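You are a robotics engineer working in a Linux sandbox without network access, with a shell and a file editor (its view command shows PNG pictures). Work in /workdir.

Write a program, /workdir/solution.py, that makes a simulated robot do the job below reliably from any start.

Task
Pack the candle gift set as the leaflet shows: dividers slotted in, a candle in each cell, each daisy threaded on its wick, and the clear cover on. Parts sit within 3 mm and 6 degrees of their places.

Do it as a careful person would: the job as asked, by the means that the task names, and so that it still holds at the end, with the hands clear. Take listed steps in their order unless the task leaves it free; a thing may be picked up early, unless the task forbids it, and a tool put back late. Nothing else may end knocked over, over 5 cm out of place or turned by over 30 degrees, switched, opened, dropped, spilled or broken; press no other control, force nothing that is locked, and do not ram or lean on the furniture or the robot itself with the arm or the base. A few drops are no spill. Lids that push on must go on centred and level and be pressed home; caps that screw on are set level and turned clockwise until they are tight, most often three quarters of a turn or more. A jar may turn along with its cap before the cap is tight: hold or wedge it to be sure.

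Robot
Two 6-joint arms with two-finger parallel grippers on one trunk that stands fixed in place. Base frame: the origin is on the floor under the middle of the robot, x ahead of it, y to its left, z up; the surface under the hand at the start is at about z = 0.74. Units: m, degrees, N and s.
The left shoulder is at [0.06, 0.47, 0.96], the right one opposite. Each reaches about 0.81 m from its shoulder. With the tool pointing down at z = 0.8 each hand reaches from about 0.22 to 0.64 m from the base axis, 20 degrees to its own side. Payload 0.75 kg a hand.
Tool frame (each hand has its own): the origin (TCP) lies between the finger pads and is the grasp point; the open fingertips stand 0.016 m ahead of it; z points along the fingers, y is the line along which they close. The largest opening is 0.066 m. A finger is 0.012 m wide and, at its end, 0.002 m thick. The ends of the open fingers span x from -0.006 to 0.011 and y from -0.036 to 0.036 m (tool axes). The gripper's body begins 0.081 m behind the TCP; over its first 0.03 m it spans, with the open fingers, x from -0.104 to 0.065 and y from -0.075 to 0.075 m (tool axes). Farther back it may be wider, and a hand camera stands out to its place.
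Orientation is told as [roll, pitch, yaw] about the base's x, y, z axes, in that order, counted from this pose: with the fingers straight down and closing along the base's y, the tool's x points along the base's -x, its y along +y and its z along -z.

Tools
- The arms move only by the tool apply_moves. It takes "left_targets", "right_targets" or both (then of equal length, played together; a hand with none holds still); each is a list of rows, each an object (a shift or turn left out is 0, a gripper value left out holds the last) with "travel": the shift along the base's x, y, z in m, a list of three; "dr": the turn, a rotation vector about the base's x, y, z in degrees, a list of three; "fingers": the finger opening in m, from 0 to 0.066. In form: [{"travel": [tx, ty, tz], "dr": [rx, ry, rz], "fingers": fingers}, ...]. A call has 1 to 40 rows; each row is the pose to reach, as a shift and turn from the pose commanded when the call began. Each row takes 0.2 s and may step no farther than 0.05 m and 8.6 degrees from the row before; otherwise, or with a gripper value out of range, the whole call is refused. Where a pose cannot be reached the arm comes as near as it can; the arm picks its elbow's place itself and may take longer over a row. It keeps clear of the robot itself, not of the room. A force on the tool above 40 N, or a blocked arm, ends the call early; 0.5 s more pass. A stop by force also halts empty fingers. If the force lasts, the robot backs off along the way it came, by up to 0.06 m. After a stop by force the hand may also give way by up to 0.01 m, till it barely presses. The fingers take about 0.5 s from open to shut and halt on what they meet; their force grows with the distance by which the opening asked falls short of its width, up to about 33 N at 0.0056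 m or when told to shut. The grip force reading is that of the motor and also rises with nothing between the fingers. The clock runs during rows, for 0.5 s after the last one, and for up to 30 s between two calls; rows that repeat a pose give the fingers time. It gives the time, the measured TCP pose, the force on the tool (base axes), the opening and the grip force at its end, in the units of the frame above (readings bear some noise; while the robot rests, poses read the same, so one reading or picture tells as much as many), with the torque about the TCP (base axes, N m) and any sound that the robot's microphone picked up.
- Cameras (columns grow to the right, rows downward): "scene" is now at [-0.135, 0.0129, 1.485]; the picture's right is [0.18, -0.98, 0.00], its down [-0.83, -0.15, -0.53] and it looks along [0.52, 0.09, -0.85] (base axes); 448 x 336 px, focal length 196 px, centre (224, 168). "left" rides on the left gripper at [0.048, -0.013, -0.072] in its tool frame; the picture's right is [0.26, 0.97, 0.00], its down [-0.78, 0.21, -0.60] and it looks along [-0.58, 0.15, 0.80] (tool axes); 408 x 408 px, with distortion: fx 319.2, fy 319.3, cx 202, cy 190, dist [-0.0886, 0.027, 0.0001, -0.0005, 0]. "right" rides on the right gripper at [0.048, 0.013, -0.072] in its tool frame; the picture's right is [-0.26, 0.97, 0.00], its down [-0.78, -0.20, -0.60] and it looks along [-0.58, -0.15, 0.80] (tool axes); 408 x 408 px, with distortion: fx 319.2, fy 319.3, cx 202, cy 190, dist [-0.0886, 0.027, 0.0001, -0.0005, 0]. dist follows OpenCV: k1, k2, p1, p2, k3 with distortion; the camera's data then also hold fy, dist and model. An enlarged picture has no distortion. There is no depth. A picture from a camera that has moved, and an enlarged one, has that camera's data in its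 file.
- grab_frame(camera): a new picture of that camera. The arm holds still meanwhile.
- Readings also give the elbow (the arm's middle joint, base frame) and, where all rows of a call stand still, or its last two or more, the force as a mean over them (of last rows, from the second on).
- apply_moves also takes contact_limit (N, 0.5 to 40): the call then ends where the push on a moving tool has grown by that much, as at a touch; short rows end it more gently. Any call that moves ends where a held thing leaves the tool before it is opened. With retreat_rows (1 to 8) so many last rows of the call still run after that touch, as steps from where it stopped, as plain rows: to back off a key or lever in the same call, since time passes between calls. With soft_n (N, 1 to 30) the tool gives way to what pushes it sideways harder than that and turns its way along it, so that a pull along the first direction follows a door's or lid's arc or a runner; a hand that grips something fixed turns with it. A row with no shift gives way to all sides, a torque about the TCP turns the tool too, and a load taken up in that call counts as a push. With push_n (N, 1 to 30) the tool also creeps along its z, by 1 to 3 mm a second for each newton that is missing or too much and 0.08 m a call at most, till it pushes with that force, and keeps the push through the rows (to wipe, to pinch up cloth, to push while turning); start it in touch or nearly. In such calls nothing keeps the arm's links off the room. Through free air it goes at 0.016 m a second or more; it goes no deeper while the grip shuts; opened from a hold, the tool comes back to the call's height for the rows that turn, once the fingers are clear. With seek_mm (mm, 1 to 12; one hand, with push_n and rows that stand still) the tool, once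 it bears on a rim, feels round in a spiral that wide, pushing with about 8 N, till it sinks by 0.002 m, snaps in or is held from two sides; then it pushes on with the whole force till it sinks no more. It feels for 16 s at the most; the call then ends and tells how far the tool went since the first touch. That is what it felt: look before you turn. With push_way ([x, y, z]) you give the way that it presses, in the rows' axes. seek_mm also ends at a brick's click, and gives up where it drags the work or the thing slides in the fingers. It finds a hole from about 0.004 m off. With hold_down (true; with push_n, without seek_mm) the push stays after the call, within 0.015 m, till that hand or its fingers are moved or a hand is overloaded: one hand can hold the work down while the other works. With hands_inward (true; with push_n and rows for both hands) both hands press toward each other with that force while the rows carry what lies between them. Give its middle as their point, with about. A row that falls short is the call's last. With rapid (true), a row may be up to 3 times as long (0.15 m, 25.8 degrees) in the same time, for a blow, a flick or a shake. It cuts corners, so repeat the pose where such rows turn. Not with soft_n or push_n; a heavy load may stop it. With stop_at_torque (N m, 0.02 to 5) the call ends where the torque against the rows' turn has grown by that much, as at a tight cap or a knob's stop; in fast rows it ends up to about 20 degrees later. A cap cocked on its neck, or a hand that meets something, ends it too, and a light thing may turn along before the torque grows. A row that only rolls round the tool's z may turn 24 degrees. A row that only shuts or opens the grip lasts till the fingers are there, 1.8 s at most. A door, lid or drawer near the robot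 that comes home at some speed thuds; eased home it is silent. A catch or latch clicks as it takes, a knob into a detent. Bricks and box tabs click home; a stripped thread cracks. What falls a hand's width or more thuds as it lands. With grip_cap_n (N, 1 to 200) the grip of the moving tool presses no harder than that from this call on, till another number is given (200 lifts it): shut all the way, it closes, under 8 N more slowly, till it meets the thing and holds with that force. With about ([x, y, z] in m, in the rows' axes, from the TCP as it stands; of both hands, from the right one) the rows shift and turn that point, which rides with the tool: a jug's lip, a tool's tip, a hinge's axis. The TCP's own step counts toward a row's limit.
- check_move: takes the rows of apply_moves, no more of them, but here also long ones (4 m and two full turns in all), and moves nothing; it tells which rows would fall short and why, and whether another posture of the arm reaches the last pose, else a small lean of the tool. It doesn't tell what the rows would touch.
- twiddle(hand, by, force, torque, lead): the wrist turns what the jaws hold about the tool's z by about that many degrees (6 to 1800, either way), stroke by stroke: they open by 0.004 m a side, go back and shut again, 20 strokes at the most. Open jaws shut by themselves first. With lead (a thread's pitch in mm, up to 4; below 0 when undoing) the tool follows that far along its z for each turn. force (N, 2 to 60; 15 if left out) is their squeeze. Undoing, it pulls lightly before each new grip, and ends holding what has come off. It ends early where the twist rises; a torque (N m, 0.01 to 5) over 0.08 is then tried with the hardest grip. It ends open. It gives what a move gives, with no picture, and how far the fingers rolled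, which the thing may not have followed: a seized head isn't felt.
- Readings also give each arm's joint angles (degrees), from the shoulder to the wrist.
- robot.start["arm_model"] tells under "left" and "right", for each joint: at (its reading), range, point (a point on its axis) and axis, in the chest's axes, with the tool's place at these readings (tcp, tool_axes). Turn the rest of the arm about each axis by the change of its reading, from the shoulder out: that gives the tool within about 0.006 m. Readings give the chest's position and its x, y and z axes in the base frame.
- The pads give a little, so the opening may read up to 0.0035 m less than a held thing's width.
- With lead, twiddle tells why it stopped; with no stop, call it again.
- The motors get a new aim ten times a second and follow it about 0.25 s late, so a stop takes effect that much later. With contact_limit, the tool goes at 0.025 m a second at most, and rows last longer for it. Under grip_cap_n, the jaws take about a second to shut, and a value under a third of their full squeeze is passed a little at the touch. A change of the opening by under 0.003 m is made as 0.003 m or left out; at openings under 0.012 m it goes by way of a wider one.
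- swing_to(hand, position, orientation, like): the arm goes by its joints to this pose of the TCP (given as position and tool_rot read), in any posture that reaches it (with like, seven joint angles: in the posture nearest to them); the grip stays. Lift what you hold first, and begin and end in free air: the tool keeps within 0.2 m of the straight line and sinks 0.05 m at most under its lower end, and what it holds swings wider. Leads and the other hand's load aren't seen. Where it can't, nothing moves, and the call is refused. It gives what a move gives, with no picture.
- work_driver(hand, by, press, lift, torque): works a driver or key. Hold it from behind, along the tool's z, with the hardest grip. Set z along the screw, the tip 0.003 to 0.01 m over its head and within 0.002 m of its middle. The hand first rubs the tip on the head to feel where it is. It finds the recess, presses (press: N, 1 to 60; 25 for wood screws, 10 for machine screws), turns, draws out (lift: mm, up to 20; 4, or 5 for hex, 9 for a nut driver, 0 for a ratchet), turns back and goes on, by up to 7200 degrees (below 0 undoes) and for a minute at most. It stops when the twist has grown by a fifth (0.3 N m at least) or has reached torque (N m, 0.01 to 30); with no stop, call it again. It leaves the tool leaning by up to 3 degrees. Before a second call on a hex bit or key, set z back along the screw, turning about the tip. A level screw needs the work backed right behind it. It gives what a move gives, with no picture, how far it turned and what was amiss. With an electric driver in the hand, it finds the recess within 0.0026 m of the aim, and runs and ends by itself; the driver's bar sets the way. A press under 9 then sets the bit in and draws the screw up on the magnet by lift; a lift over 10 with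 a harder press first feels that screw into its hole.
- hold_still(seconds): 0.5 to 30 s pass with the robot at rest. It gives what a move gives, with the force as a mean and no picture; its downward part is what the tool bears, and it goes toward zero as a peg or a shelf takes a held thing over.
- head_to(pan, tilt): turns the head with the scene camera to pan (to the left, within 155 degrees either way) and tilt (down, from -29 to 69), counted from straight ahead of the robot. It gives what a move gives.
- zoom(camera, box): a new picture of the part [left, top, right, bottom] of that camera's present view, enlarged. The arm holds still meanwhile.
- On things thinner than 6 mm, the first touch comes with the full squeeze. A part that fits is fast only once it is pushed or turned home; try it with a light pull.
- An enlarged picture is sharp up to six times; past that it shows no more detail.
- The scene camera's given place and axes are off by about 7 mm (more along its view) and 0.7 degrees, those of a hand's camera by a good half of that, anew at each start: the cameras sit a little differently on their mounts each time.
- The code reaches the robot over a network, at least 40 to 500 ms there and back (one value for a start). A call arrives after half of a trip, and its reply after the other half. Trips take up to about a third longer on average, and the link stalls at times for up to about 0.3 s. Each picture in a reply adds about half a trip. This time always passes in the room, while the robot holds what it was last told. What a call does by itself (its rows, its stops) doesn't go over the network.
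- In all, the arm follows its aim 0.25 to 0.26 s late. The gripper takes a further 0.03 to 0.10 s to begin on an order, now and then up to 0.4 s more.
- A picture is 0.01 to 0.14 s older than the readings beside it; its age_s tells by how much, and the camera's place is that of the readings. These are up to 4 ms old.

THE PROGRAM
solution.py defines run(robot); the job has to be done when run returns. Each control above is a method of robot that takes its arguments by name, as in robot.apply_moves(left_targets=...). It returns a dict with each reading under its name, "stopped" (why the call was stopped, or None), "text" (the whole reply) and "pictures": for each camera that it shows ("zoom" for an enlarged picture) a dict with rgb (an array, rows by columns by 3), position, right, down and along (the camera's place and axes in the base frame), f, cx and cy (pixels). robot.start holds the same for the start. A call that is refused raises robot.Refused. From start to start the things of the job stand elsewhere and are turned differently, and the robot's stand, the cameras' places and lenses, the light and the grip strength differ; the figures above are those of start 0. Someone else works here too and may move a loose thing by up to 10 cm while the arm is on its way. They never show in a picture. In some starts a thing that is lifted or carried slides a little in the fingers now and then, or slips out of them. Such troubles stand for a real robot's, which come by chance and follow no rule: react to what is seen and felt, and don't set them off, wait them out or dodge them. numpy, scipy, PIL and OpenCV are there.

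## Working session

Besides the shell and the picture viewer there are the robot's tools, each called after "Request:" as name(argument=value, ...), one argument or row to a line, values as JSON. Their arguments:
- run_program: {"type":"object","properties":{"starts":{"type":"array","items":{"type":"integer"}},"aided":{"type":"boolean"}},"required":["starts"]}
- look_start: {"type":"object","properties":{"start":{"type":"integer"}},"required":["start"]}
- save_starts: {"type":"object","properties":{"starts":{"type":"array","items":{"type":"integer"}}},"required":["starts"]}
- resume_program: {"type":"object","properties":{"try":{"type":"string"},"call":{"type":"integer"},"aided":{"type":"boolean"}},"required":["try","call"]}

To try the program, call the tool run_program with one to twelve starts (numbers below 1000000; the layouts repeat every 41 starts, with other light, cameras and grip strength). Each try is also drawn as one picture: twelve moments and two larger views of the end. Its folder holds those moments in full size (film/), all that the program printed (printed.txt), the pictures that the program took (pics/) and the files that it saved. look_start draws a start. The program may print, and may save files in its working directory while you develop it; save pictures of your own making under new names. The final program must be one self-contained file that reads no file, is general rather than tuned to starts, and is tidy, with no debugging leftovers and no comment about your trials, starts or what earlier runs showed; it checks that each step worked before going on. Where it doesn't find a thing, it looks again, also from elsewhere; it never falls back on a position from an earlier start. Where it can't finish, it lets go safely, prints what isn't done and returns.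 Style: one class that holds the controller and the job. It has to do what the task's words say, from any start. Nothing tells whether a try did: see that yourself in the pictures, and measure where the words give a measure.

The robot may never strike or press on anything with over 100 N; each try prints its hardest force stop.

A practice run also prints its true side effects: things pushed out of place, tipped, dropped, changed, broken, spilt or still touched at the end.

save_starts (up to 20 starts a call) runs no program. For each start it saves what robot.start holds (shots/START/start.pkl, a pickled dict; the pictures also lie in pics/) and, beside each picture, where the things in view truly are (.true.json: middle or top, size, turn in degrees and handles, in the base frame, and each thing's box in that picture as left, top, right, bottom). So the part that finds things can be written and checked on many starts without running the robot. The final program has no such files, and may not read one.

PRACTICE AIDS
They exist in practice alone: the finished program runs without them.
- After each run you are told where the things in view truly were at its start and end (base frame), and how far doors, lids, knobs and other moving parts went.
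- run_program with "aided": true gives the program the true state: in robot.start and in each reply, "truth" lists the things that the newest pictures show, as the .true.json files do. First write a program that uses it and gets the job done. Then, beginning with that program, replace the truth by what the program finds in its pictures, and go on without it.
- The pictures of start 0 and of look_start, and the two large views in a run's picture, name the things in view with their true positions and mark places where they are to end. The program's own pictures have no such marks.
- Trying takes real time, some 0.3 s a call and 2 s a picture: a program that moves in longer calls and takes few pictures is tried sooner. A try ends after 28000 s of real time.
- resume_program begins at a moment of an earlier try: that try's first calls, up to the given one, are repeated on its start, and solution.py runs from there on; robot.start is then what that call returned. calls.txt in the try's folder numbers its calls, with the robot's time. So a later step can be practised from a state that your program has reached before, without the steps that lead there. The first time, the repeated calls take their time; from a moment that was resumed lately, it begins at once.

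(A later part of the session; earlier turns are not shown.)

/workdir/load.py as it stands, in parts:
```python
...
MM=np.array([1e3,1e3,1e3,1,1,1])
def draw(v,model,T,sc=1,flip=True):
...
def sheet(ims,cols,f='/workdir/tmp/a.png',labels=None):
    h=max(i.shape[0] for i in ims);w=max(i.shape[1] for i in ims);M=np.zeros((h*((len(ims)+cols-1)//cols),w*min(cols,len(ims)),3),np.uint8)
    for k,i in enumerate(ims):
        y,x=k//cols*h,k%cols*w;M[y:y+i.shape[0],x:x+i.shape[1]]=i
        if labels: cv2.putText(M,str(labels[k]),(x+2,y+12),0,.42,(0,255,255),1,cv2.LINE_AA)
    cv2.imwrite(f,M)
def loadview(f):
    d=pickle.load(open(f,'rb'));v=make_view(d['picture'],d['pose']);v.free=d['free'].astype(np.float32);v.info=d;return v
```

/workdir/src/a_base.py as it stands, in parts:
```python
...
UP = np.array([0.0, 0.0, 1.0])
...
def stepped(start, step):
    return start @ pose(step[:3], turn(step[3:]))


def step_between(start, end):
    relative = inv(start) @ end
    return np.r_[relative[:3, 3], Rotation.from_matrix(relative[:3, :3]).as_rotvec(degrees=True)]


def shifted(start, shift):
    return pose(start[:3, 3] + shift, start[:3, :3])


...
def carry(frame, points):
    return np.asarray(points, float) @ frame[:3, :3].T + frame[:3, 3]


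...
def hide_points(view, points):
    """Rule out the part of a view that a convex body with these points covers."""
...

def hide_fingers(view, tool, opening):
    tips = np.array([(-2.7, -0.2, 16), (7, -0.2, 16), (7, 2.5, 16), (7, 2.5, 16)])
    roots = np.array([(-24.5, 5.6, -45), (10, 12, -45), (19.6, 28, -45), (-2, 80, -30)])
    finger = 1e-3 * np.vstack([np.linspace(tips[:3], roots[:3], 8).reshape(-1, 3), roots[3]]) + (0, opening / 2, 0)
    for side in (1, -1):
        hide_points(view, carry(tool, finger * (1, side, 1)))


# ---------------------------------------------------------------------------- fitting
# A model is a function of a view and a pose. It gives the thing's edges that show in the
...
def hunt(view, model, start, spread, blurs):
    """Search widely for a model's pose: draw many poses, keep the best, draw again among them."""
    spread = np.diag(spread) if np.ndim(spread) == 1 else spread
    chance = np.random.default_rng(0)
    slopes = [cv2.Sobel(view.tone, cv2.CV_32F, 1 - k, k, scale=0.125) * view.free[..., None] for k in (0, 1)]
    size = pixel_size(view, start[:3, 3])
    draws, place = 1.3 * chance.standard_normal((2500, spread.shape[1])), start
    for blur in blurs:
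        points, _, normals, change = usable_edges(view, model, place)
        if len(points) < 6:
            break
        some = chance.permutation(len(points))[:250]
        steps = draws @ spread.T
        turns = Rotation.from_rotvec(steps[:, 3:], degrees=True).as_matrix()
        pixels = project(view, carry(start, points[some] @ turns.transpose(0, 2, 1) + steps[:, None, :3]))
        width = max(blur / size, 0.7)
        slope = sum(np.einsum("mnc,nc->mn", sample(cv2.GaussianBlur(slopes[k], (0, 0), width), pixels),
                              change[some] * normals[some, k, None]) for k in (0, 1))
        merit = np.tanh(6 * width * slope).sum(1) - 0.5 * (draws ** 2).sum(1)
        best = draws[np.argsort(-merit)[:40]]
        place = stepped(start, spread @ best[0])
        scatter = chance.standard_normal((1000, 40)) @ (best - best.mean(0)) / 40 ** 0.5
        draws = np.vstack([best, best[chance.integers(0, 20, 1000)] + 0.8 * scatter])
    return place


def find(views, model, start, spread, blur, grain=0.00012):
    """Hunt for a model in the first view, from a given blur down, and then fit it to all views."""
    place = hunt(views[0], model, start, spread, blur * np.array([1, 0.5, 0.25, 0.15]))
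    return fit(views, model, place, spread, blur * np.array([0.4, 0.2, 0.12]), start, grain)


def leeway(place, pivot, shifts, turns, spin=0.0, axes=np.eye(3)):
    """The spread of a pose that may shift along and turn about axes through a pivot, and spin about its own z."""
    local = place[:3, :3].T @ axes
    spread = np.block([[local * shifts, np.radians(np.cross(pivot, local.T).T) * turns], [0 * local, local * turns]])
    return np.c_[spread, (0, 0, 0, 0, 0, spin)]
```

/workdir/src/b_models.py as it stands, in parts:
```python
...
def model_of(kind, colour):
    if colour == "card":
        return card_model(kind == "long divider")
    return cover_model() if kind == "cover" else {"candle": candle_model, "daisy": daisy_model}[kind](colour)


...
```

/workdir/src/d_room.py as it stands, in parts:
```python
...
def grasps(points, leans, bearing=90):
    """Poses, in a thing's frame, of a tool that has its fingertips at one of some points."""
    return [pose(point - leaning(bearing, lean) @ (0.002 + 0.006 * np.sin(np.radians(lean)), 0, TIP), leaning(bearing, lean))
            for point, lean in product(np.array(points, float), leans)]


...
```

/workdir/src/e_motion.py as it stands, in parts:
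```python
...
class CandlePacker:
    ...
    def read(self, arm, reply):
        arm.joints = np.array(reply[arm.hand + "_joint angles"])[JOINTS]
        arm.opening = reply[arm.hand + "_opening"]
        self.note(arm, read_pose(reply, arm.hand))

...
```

View /workdir/tmp/a.png

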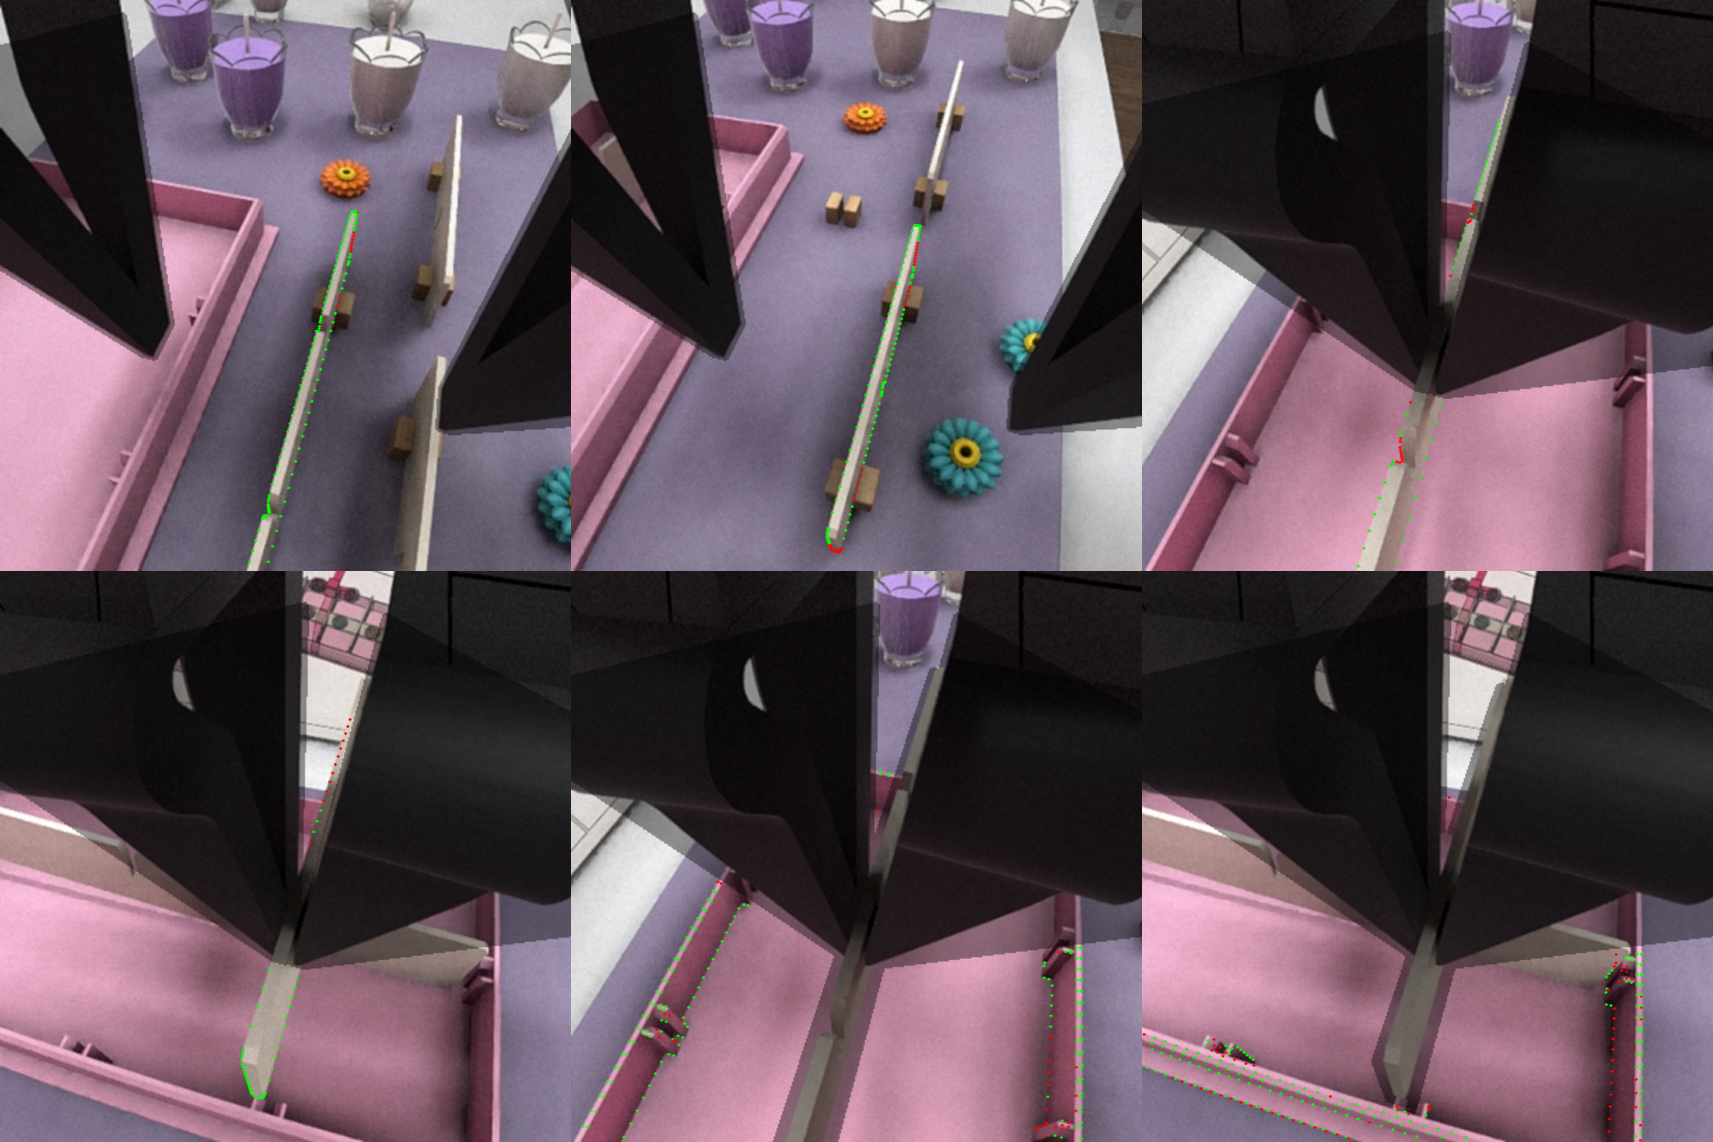

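```bash
cd /workdir; python3 - <<'E'
p='/workdir/src/a_base.py';s=open(p).read()
old=s[s.index('def hide_fingers'):s.index('# ---------------------------------------------------------------------------- fitting')]
new='''def hide_fingers(view, tool, opening):
    blade = np.linspace([(-2.7, -0.2, 16), (7, -0.2, 16), (7, 2.5, 16)], [(-24.5, 5.6, -45), (10, 12, -45), (19.6, 28, -45)], 8)
    finger = 1e-3 * np.vstack([*blade, (-12, 80, -30), (-60, 80, -50), (-60, 9, -50)]) + (0, opening / 2, 0)
    for side in (1, -1):
        hide_points(view, carry(tool, finger * (1, side, 1)))


'''
s=s.replace(old,new)
s=s.replace("merit = np.tanh(6 * width * slope).sum(1) - 0.5 * (draws ** 2).sum(1)","merit = np.tanh(6 * width * slope).sum(1) - 0.2 * (draws ** 2).sum(1)")
open(p,'w').write(s)
E
cat > tmp/s10.py <<'E'
exec(open('/workdir/load.py').read())
ims=[];lab=[]
def lv(k):
    v=loadview(glob.glob(f'runs/026_start3/v0{k}*')[0]);v.free[:]=1;hide_fingers(v,v.info['tool'],v.info['opening']);return v
for k,kind,y0 in((25,'long divider',.022),(26,'long divider',.022),(30,'short divider',-.03)):
  for blur,sg in((.002,.002),(.001,.003)):
    v=lv(k);T=v.info['tool'];out=[]
    G=grasps([(0,y0,.022)],[0])[0];P0=shifted(T@inv(G),.002*UP)
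    for d in(-6,-3,0,3,6,9):
        P=stepped(P0,(0,d*1e-3,0,0,0,0));pivot=carry(inv(P)@T,(.002,0,.01));m=model_of(kind,'card')
        r=find([v],m,P,leeway(P,pivot,(sg,.0002,.001),(.3,1,.3),0,T[:3,:3]),blur);out.append('%.1f/%.1f/%.1f(%.2f)'%(*(step_between(P0,r.pose)*MM)[1:4],r.share))
        if d==3: ims.append(draw(v,m,r.pose,1.4))
    print(k,blur,*out)
sheet(ims,3)
E
python3 tmp/s10.py
```

```text
25 0.002 -6.0/0.2/-0.1(0.58) -2.1/0.3/0.0(0.70) -1.7/0.1/-0.1(0.76) 0.1/0.4/0.5(0.74) 4.9/0.0/-1.0(0.75) 9.2/0.2/-0.9(0.75)
25 0.001 -6.5/0.1/-0.6(0.59) -1.6/0.3/0.2(0.75) -1.4/0.4/0.6(0.78) 0.1/0.4/0.4(0.68) 0.2/0.4/0.6(0.70) 9.0/0.1/-0.7(0.76)
26 0.002 -7.4/0.2/-0.3(0.59) -1.1/0.5/0.6(0.81) -0.1/0.3/0.7(0.75) -0.1/0.1/0.6(0.75) 7.4/0.5/-0.0(0.71) 9.2/0.1/-0.8(0.71)
26 0.001 -7.5/0.2/-0.3(0.60) -1.1/0.5/0.7(0.80) -0.2/0.3/0.6(0.75) -0.2/0.1/0.5(0.73) 4.6/0.1/-0.1(0.73) 9.0/0.0/-0.9(0.74)
30 0.002 0.2/0.6/-0.2(0.81) 0.2/0.5/-0.2(0.81) 0.2/0.4/-0.2(0.80) 0.2/0.3/-0.3(0.80) 0.2/0.2/-0.3(0.79) 0.2/0.1/-0.3(0.79)
30 0.001 0.2/0.5/-0.2(0.81) 0.2/0.4/-0.3(0.81) 0.2/0.4/-0.2(0.80) 0.2/0.3/-0.2(0.81) 0.2/0.3/-0.3(0.80) 0.2/0.2/-0.3(0.80)
```

View /workdir/tmp/a.png

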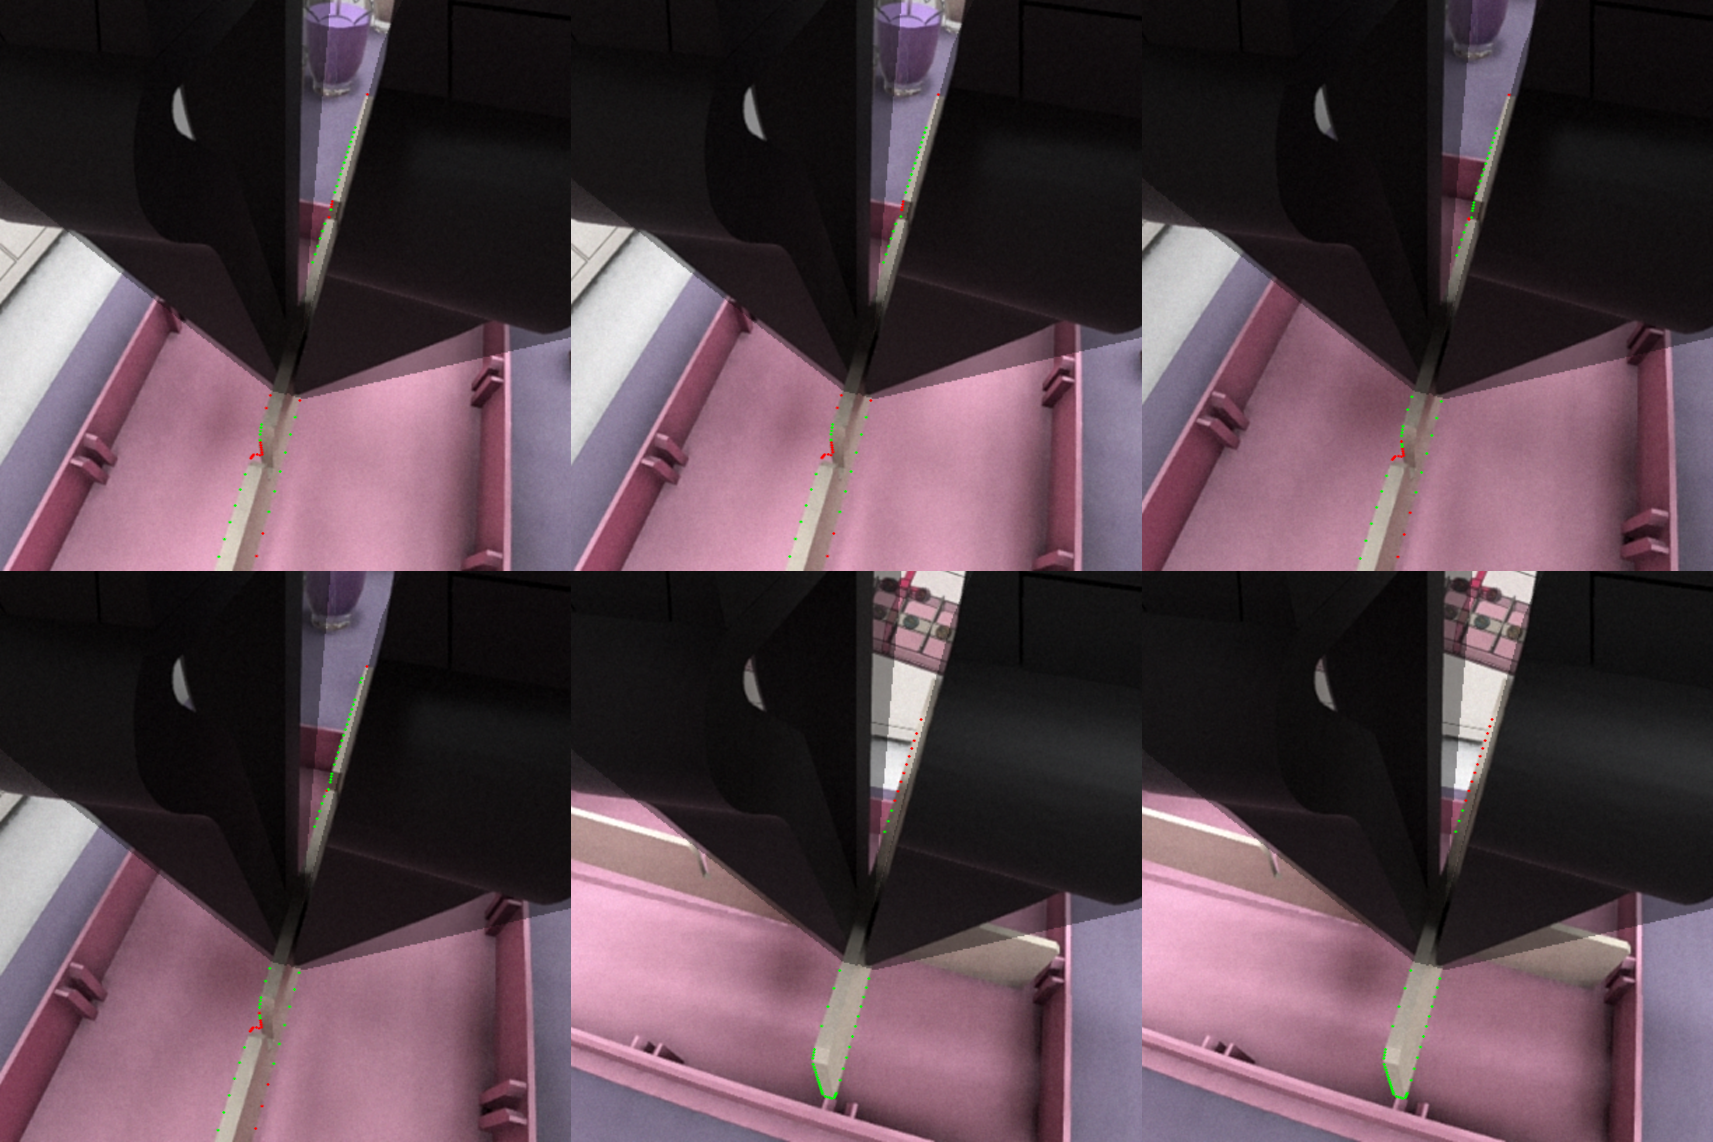

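```bash
cd /workdir && ls && wc -l src/*.py dev/*.py && cat src/a_base.py
```

```text
an1.py
an10.py
an11.py
an12.py
an13.py
an14.py
an15.py
an16.py
an17.py
an18.py
an19.py
an2.py
an3.py
an4.py
an5.py
an6.py
an7.py
an8.py
an9.py
build.py
cal1.py
dev
fing.py
geo.py
geo1.py
geo2.py
geo3.py
kin.py
lib0.py
load.py
mont.py
pics
pk.py
plot.py
runs
shots
show.py
solution.py
src
start0
t14.py
t15.py
t16.py
t17.py
t18.py
tmp
vis.py
  275 src/a_base.py
  259 src/b_models.py
  137 src/c_arms.py
  108 src/d_room.py
  233 src/e_motion.py
  173 src/f_job.py
   55 dev/base.py
    9 dev/t19.py
   23 dev/t20.py
   11 dev/t22.py
   21 dev/t24.py
    7 dev/t25.py
   11 dev/t26.py
 1322 total
"""Pack the candle gift set: dividers, candles, daisies and the clear cover.

Lengths are in metres, angles in degrees, and poses are 4 x 4 matrices. A "step" is a
shift and a rotation vector, six numbers in the axes of the pose that it is applied to.
"""
from functools import lru_cache
from itertools import product
from types import SimpleNamespace as Bag

import cv2
import numpy as np
from numpy.linalg import inv, norm
from scipy.spatial.transform import Rotation

BOARD, TABLE = 0.749, 0.740         # heights of the work board and of the table under it
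UP = np.array([0.0, 0.0, 1.0])
DOWN = np.diag([-1.0, 1.0, -1.0])   # axes of a tool that points straight down
TIP = 0.016                         # the fingertips stand this far ahead of the TCP
WRIST = 0.2                         # the wrist lies this far behind the TCP
WIDE = 0.066


# ---------------------------------------------------------------------------- geometry

def turn(vector):
    return cv2.Rodrigues(np.radians(np.asarray(vector, float)))[0]


def pose(place=(0.0, 0.0, 0.0), axes=np.eye(3)):
    result = np.eye(4)
    result[:3, :3], result[:3, 3] = axes, place
    return result


def level(x, y, z, yaw=0.0):
    return pose((x, y, z), turn((0, 0, yaw)))


def stepped(start, step):
    return start @ pose(step[:3], turn(step[3:]))


def step_between(start, end):
    relative = inv(start) @ end
    return np.r_[relative[:3, 3], Rotation.from_matrix(relative[:3, :3]).as_rotvec(degrees=True)]


def shifted(start, shift):
    return pose(start[:3, 3] + shift, start[:3, :3])


def twisted(frame, angle):
    return stepped(frame, (0, 0, 0, 0, 0, angle))


def untwisted(frame, like):
    """The frame, turned about its own z to lie nearest to another."""
    return twisted(frame, step_between(frame, like)[5])


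def carry(frame, points):
    return np.asarray(points, float) @ frame[:3, :3].T + frame[:3, 3]


def unit(vectors):
    return vectors / np.maximum(norm(vectors, axis=-1, keepdims=True), 1e-12)


def heading(vector):
    return np.degrees(np.arctan2(vector[1], vector[0]))


def tilt_of(frame):
    return np.degrees(np.arccos(np.clip(frame[2, 2], -1, 1)))


def circle(radius, height, angles):
    angles = np.radians(angles)
    return np.stack(np.broadcast_arrays(radius * np.cos(angles), radius * np.sin(angles), height), -1)


def lattice(xs, ys, zs):
    return np.array(list(product(np.atleast_1d(xs), np.atleast_1d(ys), np.atleast_1d(zs))), float)


def gripper_gap(points, opening):
    """Rough distance from points, given in the tool frame, to the gripper."""
    x, y, back = points[..., 0], np.abs(points[..., 1]), TIP - points[..., 2]
    up = np.clip(back, 0, 0.06)
    finger = np.max([-back, opening / 2 - y, 0.95 * (y - opening / 2 - 0.0015 - 0.4 * up),
                     0.9 * (x - 0.004 - 0.5 * up), 0.9 * (-x - 0.004 - 0.4 * up)], axis=0)
    body = np.max([0.092 - back, y - 0.078, x - 0.04, -x - 0.105], axis=0)
    camera = np.max([0.08 - back, y - 0.03, x - 0.07, -x], axis=0)
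    return np.min([finger, body, camera], axis=0)


# ---------------------------------------------------------------------------- pictures

def camera_pose(picture):
    u, _, v = np.linalg.svd(np.array([picture["right"], picture["down"], picture["along"]], float).T)
    return pose(picture["position"], u @ v)


def make_view(picture, place):
    """A picture with its lens and the camera's pose; `free` marks the usable pixels."""
    rgb = np.asarray(picture["rgb"])
    return Bag(rgb=rgb, tone=np.log(cv2.GaussianBlur(rgb.astype(np.float32), (0, 0), 0.6) + 8), pose=place,
               focal=np.array([picture["f"], picture.get("fy", picture["f"])]),
               centre=np.array([picture["cx"], picture["cy"]]) - 0.5,
               lens=np.array(picture.get("dist", np.zeros(5)), float),
               free=np.ones(rgb.shape[:2], np.float32))


def project(view, points):
    local = (points - view.pose[:3, 3]) @ view.pose[:3, :3]
    xy = local[..., :2] / np.maximum(local[..., 2:], 1e-3)
    if view.lens.any():
        k1, k2, p1, p2, k3 = view.lens
        x, y = xy[..., 0], xy[..., 1]
        r2 = np.minimum(x * x + y * y, 1.5)
        gain = 1 + r2 * (k1 + r2 * (k2 + r2 * k3))
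        xy = np.stack([x * gain + 2 * p1 * x * y + p2 * (r2 + 2 * x * x),
                       y * gain + 2 * p2 * x * y + p1 * (r2 + 2 * y * y)], -1)
    return xy * view.focal + view.centre


def rays(view, pixels):
    flat = (np.asarray(pixels, float).reshape(-1, 1, 2) - view.centre) / view.focal
    xy = cv2.undistortPoints(flat, np.eye(3), view.lens).reshape(-1, 2)
    return unit(np.c_[xy, np.ones(len(xy))] @ view.pose[:3, :3].T).reshape(np.shape(pixels)[:-1] + (3,))


def sample(image, pixels):
    """Interpolated values of an image; zero outside it."""
    flat = np.asarray(pixels, np.float32).reshape(-1, 2)
    count = len(flat)
    flat = np.vstack([flat, np.zeros((1024 - count % 1024, 2), np.float32)]).reshape(-1, 1024, 2)
    values = cv2.remap(image, flat, None, cv2.INTER_LINEAR).reshape((-1,) + image.shape[2:])
    return values[:count].reshape(np.shape(pixels)[:-1] + image.shape[2:])


def pixel_size(view, point):
    return norm(point - view.pose[:3, 3]) / view.focal[0]


def hide_points(view, points):
    """Rule out the part of a view that a convex body with these points covers."""
    ahead = (points - view.pose[:3, 3]) @ view.pose[:3, 2] > 0.01
    if ahead.any():
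        outline = cv2.convexHull(np.clip(project(view, points[ahead]), -9000, 9000).astype(np.int32))
        cv2.fillConvexPoly(view.free, outline, 0)
        cv2.polylines(view.free, [outline], True, 0, 3)


def hide_fingers(view, tool, opening):
    blade = np.linspace([(-2.7, -0.2, 16), (7, -0.2, 16), (7, 2.5, 16)], [(-24.5, 5.6, -45), (10, 12, -45), (19.6, 28, -45)], 8)
    finger = 1e-3 * np.vstack([*blade, (-12, 80, -30), (-60, 80, -50), (-60, 9, -50)]) + (0, opening / 2, 0)
    for side in (1, -1):
        hide_points(view, carry(tool, finger * (1, side, 1)))


# ---------------------------------------------------------------------------- fitting
# A model is a function of a view and a pose. It gives the thing's edges that show in the
# view: points and tangents in the thing's own frame, and the change of colour across each.

def edge_normals(view, place, points, tangents):
    pixels = project(view, carry(place, points))
    along = project(view, carry(place, points + 1e-4 * tangents)) - pixels
    return pixels, unit(along[:, ::-1] * [-1, 1])


def usable_edges(view, model, place):
    points, tangents, change = model(view, place)
    pixels, normals = edge_normals(view, place, points, tangents)
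    keep = (sample(view.free, pixels + 2 * normals) > 0.99) & (sample(view.free, pixels - 2 * normals) > 0.99)
    return points[keep], pixels[keep], normals[keep], unit(change[keep])


def edge_offsets(view, pixels, normals, change, reach):
    """How far along each normal the picture shows that change of colour; NaN where it doesn't."""
    gap = max(1, int(reach / 5))
    along = 0.5 * np.arange(-int(2 * reach) - gap - 1, int(2 * reach) + gap + 2)
    line = pixels[:, None] + along[:, None] * normals[:, None]
    side = 1.5 * (normals[:, ::-1] * [1, -1])[:, None]
    colour = sum(np.exp(sample(view.tone, line + k * side)) for k in (-1, 0, 1))
    profile = np.einsum("nkc,nc->nk", colour / colour.mean(1, keepdims=True), change)
    free = sample(view.free, line + side) * sample(view.free, line - side) > 0.99
    slope = np.where(free[:, 2 * gap:] & free[:, :-2 * gap], profile[:, 2 * gap:] - profile[:, :-2 * gap], np.nan)
    before, here, after = slope[:, :-2], slope[:, 1:-1], slope[:, 2:]
    along = along[gap + 1:-gap - 1]
    peak = (here >= before) & (here > after) & (here > 0.025)
    merit = np.sqrt(np.where(peak, here, 0)) * np.exp(-(along / reach) ** 2)
    best = np.arange(len(merit)), merit.argmax(1)
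    vertex = 0.25 * (before - after)[best] / np.minimum((before - 2 * here + after)[best], -1e-9)
    return np.where(merit[best] > 0, along[best[1]] + vertex, np.nan)


def fit(views, model, start, spread, reaches, prior=None, grain=0.00012):
    """Draw a model onto the edges in the views, searching `reaches` (m) to either side in turn.

    The pose may leave `prior` (or `start`) by steps spread @ u with u of about unit size.
    The result tells the pose, how sharply it is known, and what share of the edges agreed.
    """
    spread = np.diag(spread) if np.ndim(spread) == 1 else spread
    prior = start if prior is None else prior
    u = np.linalg.lstsq(spread, step_between(prior, start), rcond=None)[0]
    probes = np.diag([1e-5] * 3 + [0.01] * 3)
    place = stepped(prior, spread @ u)
    for reach in reaches:
        found, expected = [], 0
        for view in views:
            points, pixels, normals, change = usable_edges(view, model, place)
            if len(points):
                size = pixel_size(view, carry(place, points.mean(0)))
                width = max(reach / size, 2.0)
                offsets = edge_offsets(view, pixels, normals, change, width)
                seen = np.isfinite(offsets)
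                found.append((view, points[seen], (pixels + offsets[:, None] * normals)[seen], normals[seen],
                              max(width / 6, grain / size, 0.3)))
                expected += len(points)
        if sum(len(entry[1]) for entry in found) < 6:
            return Bag(pose=place, sharpness=np.zeros((6, 6)), share=0.0, count=0)

        def misses(trial):
            return np.concatenate([((project(v, carry(trial, p)) - at) * n).sum(1) / noise
                                   for v, p, at, n, noise in found])

        for _ in range(4):
            miss = misses(place)
            slopes = np.stack([(misses(stepped(place, p)) - miss) / p.sum() for p in probes], 1)
            weighted = slopes.T / (1 + miss ** 2) * min(1, 30 / len(miss))     # neighbouring points err alike
            sharpness = weighted @ slopes
            u -= np.linalg.solve(spread.T @ sharpness @ spread + np.eye(len(u)), spread.T @ weighted @ miss + u)
            place = stepped(prior, spread @ u)
    count = int((np.abs(misses(place)) < 2).sum())
    return Bag(pose=place, sharpness=sharpness, share=count / expected, count=count)


def hunt(view, model, start, spread, blurs):
    """Search widely for a model's pose: draw many poses, keep the best, draw again among them."""
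    spread = np.diag(spread) if np.ndim(spread) == 1 else spread
    chance = np.random.default_rng(0)
    slopes = [cv2.Sobel(view.tone, cv2.CV_32F, 1 - k, k, scale=0.125) * view.free[..., None] for k in (0, 1)]
    size = pixel_size(view, start[:3, 3])
    draws, place = 1.3 * chance.standard_normal((2500, spread.shape[1])), start
    for blur in blurs:
        points, _, normals, change = usable_edges(view, model, place)
        if len(points) < 6:
            break
        some = chance.permutation(len(points))[:250]
        steps = draws @ spread.T
        turns = Rotation.from_rotvec(steps[:, 3:], degrees=True).as_matrix()
        pixels = project(view, carry(start, points[some] @ turns.transpose(0, 2, 1) + steps[:, None, :3]))
        width = max(blur / size, 0.7)
        slope = sum(np.einsum("mnc,nc->mn", sample(cv2.GaussianBlur(slopes[k], (0, 0), width), pixels),
                              change[some] * normals[some, k, None]) for k in (0, 1))
        merit = np.tanh(6 * width * slope).sum(1) - 0.2 * (draws ** 2).sum(1)
        best = draws[np.argsort(-merit)[:40]]
        place = stepped(start, spread @ best[0])
        scatter = chance.standard_normal((1000, 40)) @ (best - best.mean(0)) / 40 ** 0.5
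        draws = np.vstack([best, best[chance.integers(0, 20, 1000)] + 0.8 * scatter])
    return place


def find(views, model, start, spread, blur, grain=0.00012):
    """Hunt for a model in the first view, from a given blur down, and then fit it to all views."""
    place = hunt(views[0], model, start, spread, blur * np.array([1, 0.5, 0.25, 0.15]))
    return fit(views, model, place, spread, blur * np.array([0.4, 0.2, 0.12]), start, grain)


def leeway(place, pivot, shifts, turns, spin=0.0, axes=np.eye(3)):
    """The spread of a pose that may shift along and turn about axes through a pivot, and spin about its own z."""
    local = place[:3, :3].T @ axes
    spread = np.block([[local * shifts, np.radians(np.cross(pivot, local.T).T) * turns], [0 * local, local * turns]])
    return np.c_[spread, (0, 0, 0, 0, 0, spin)]
```

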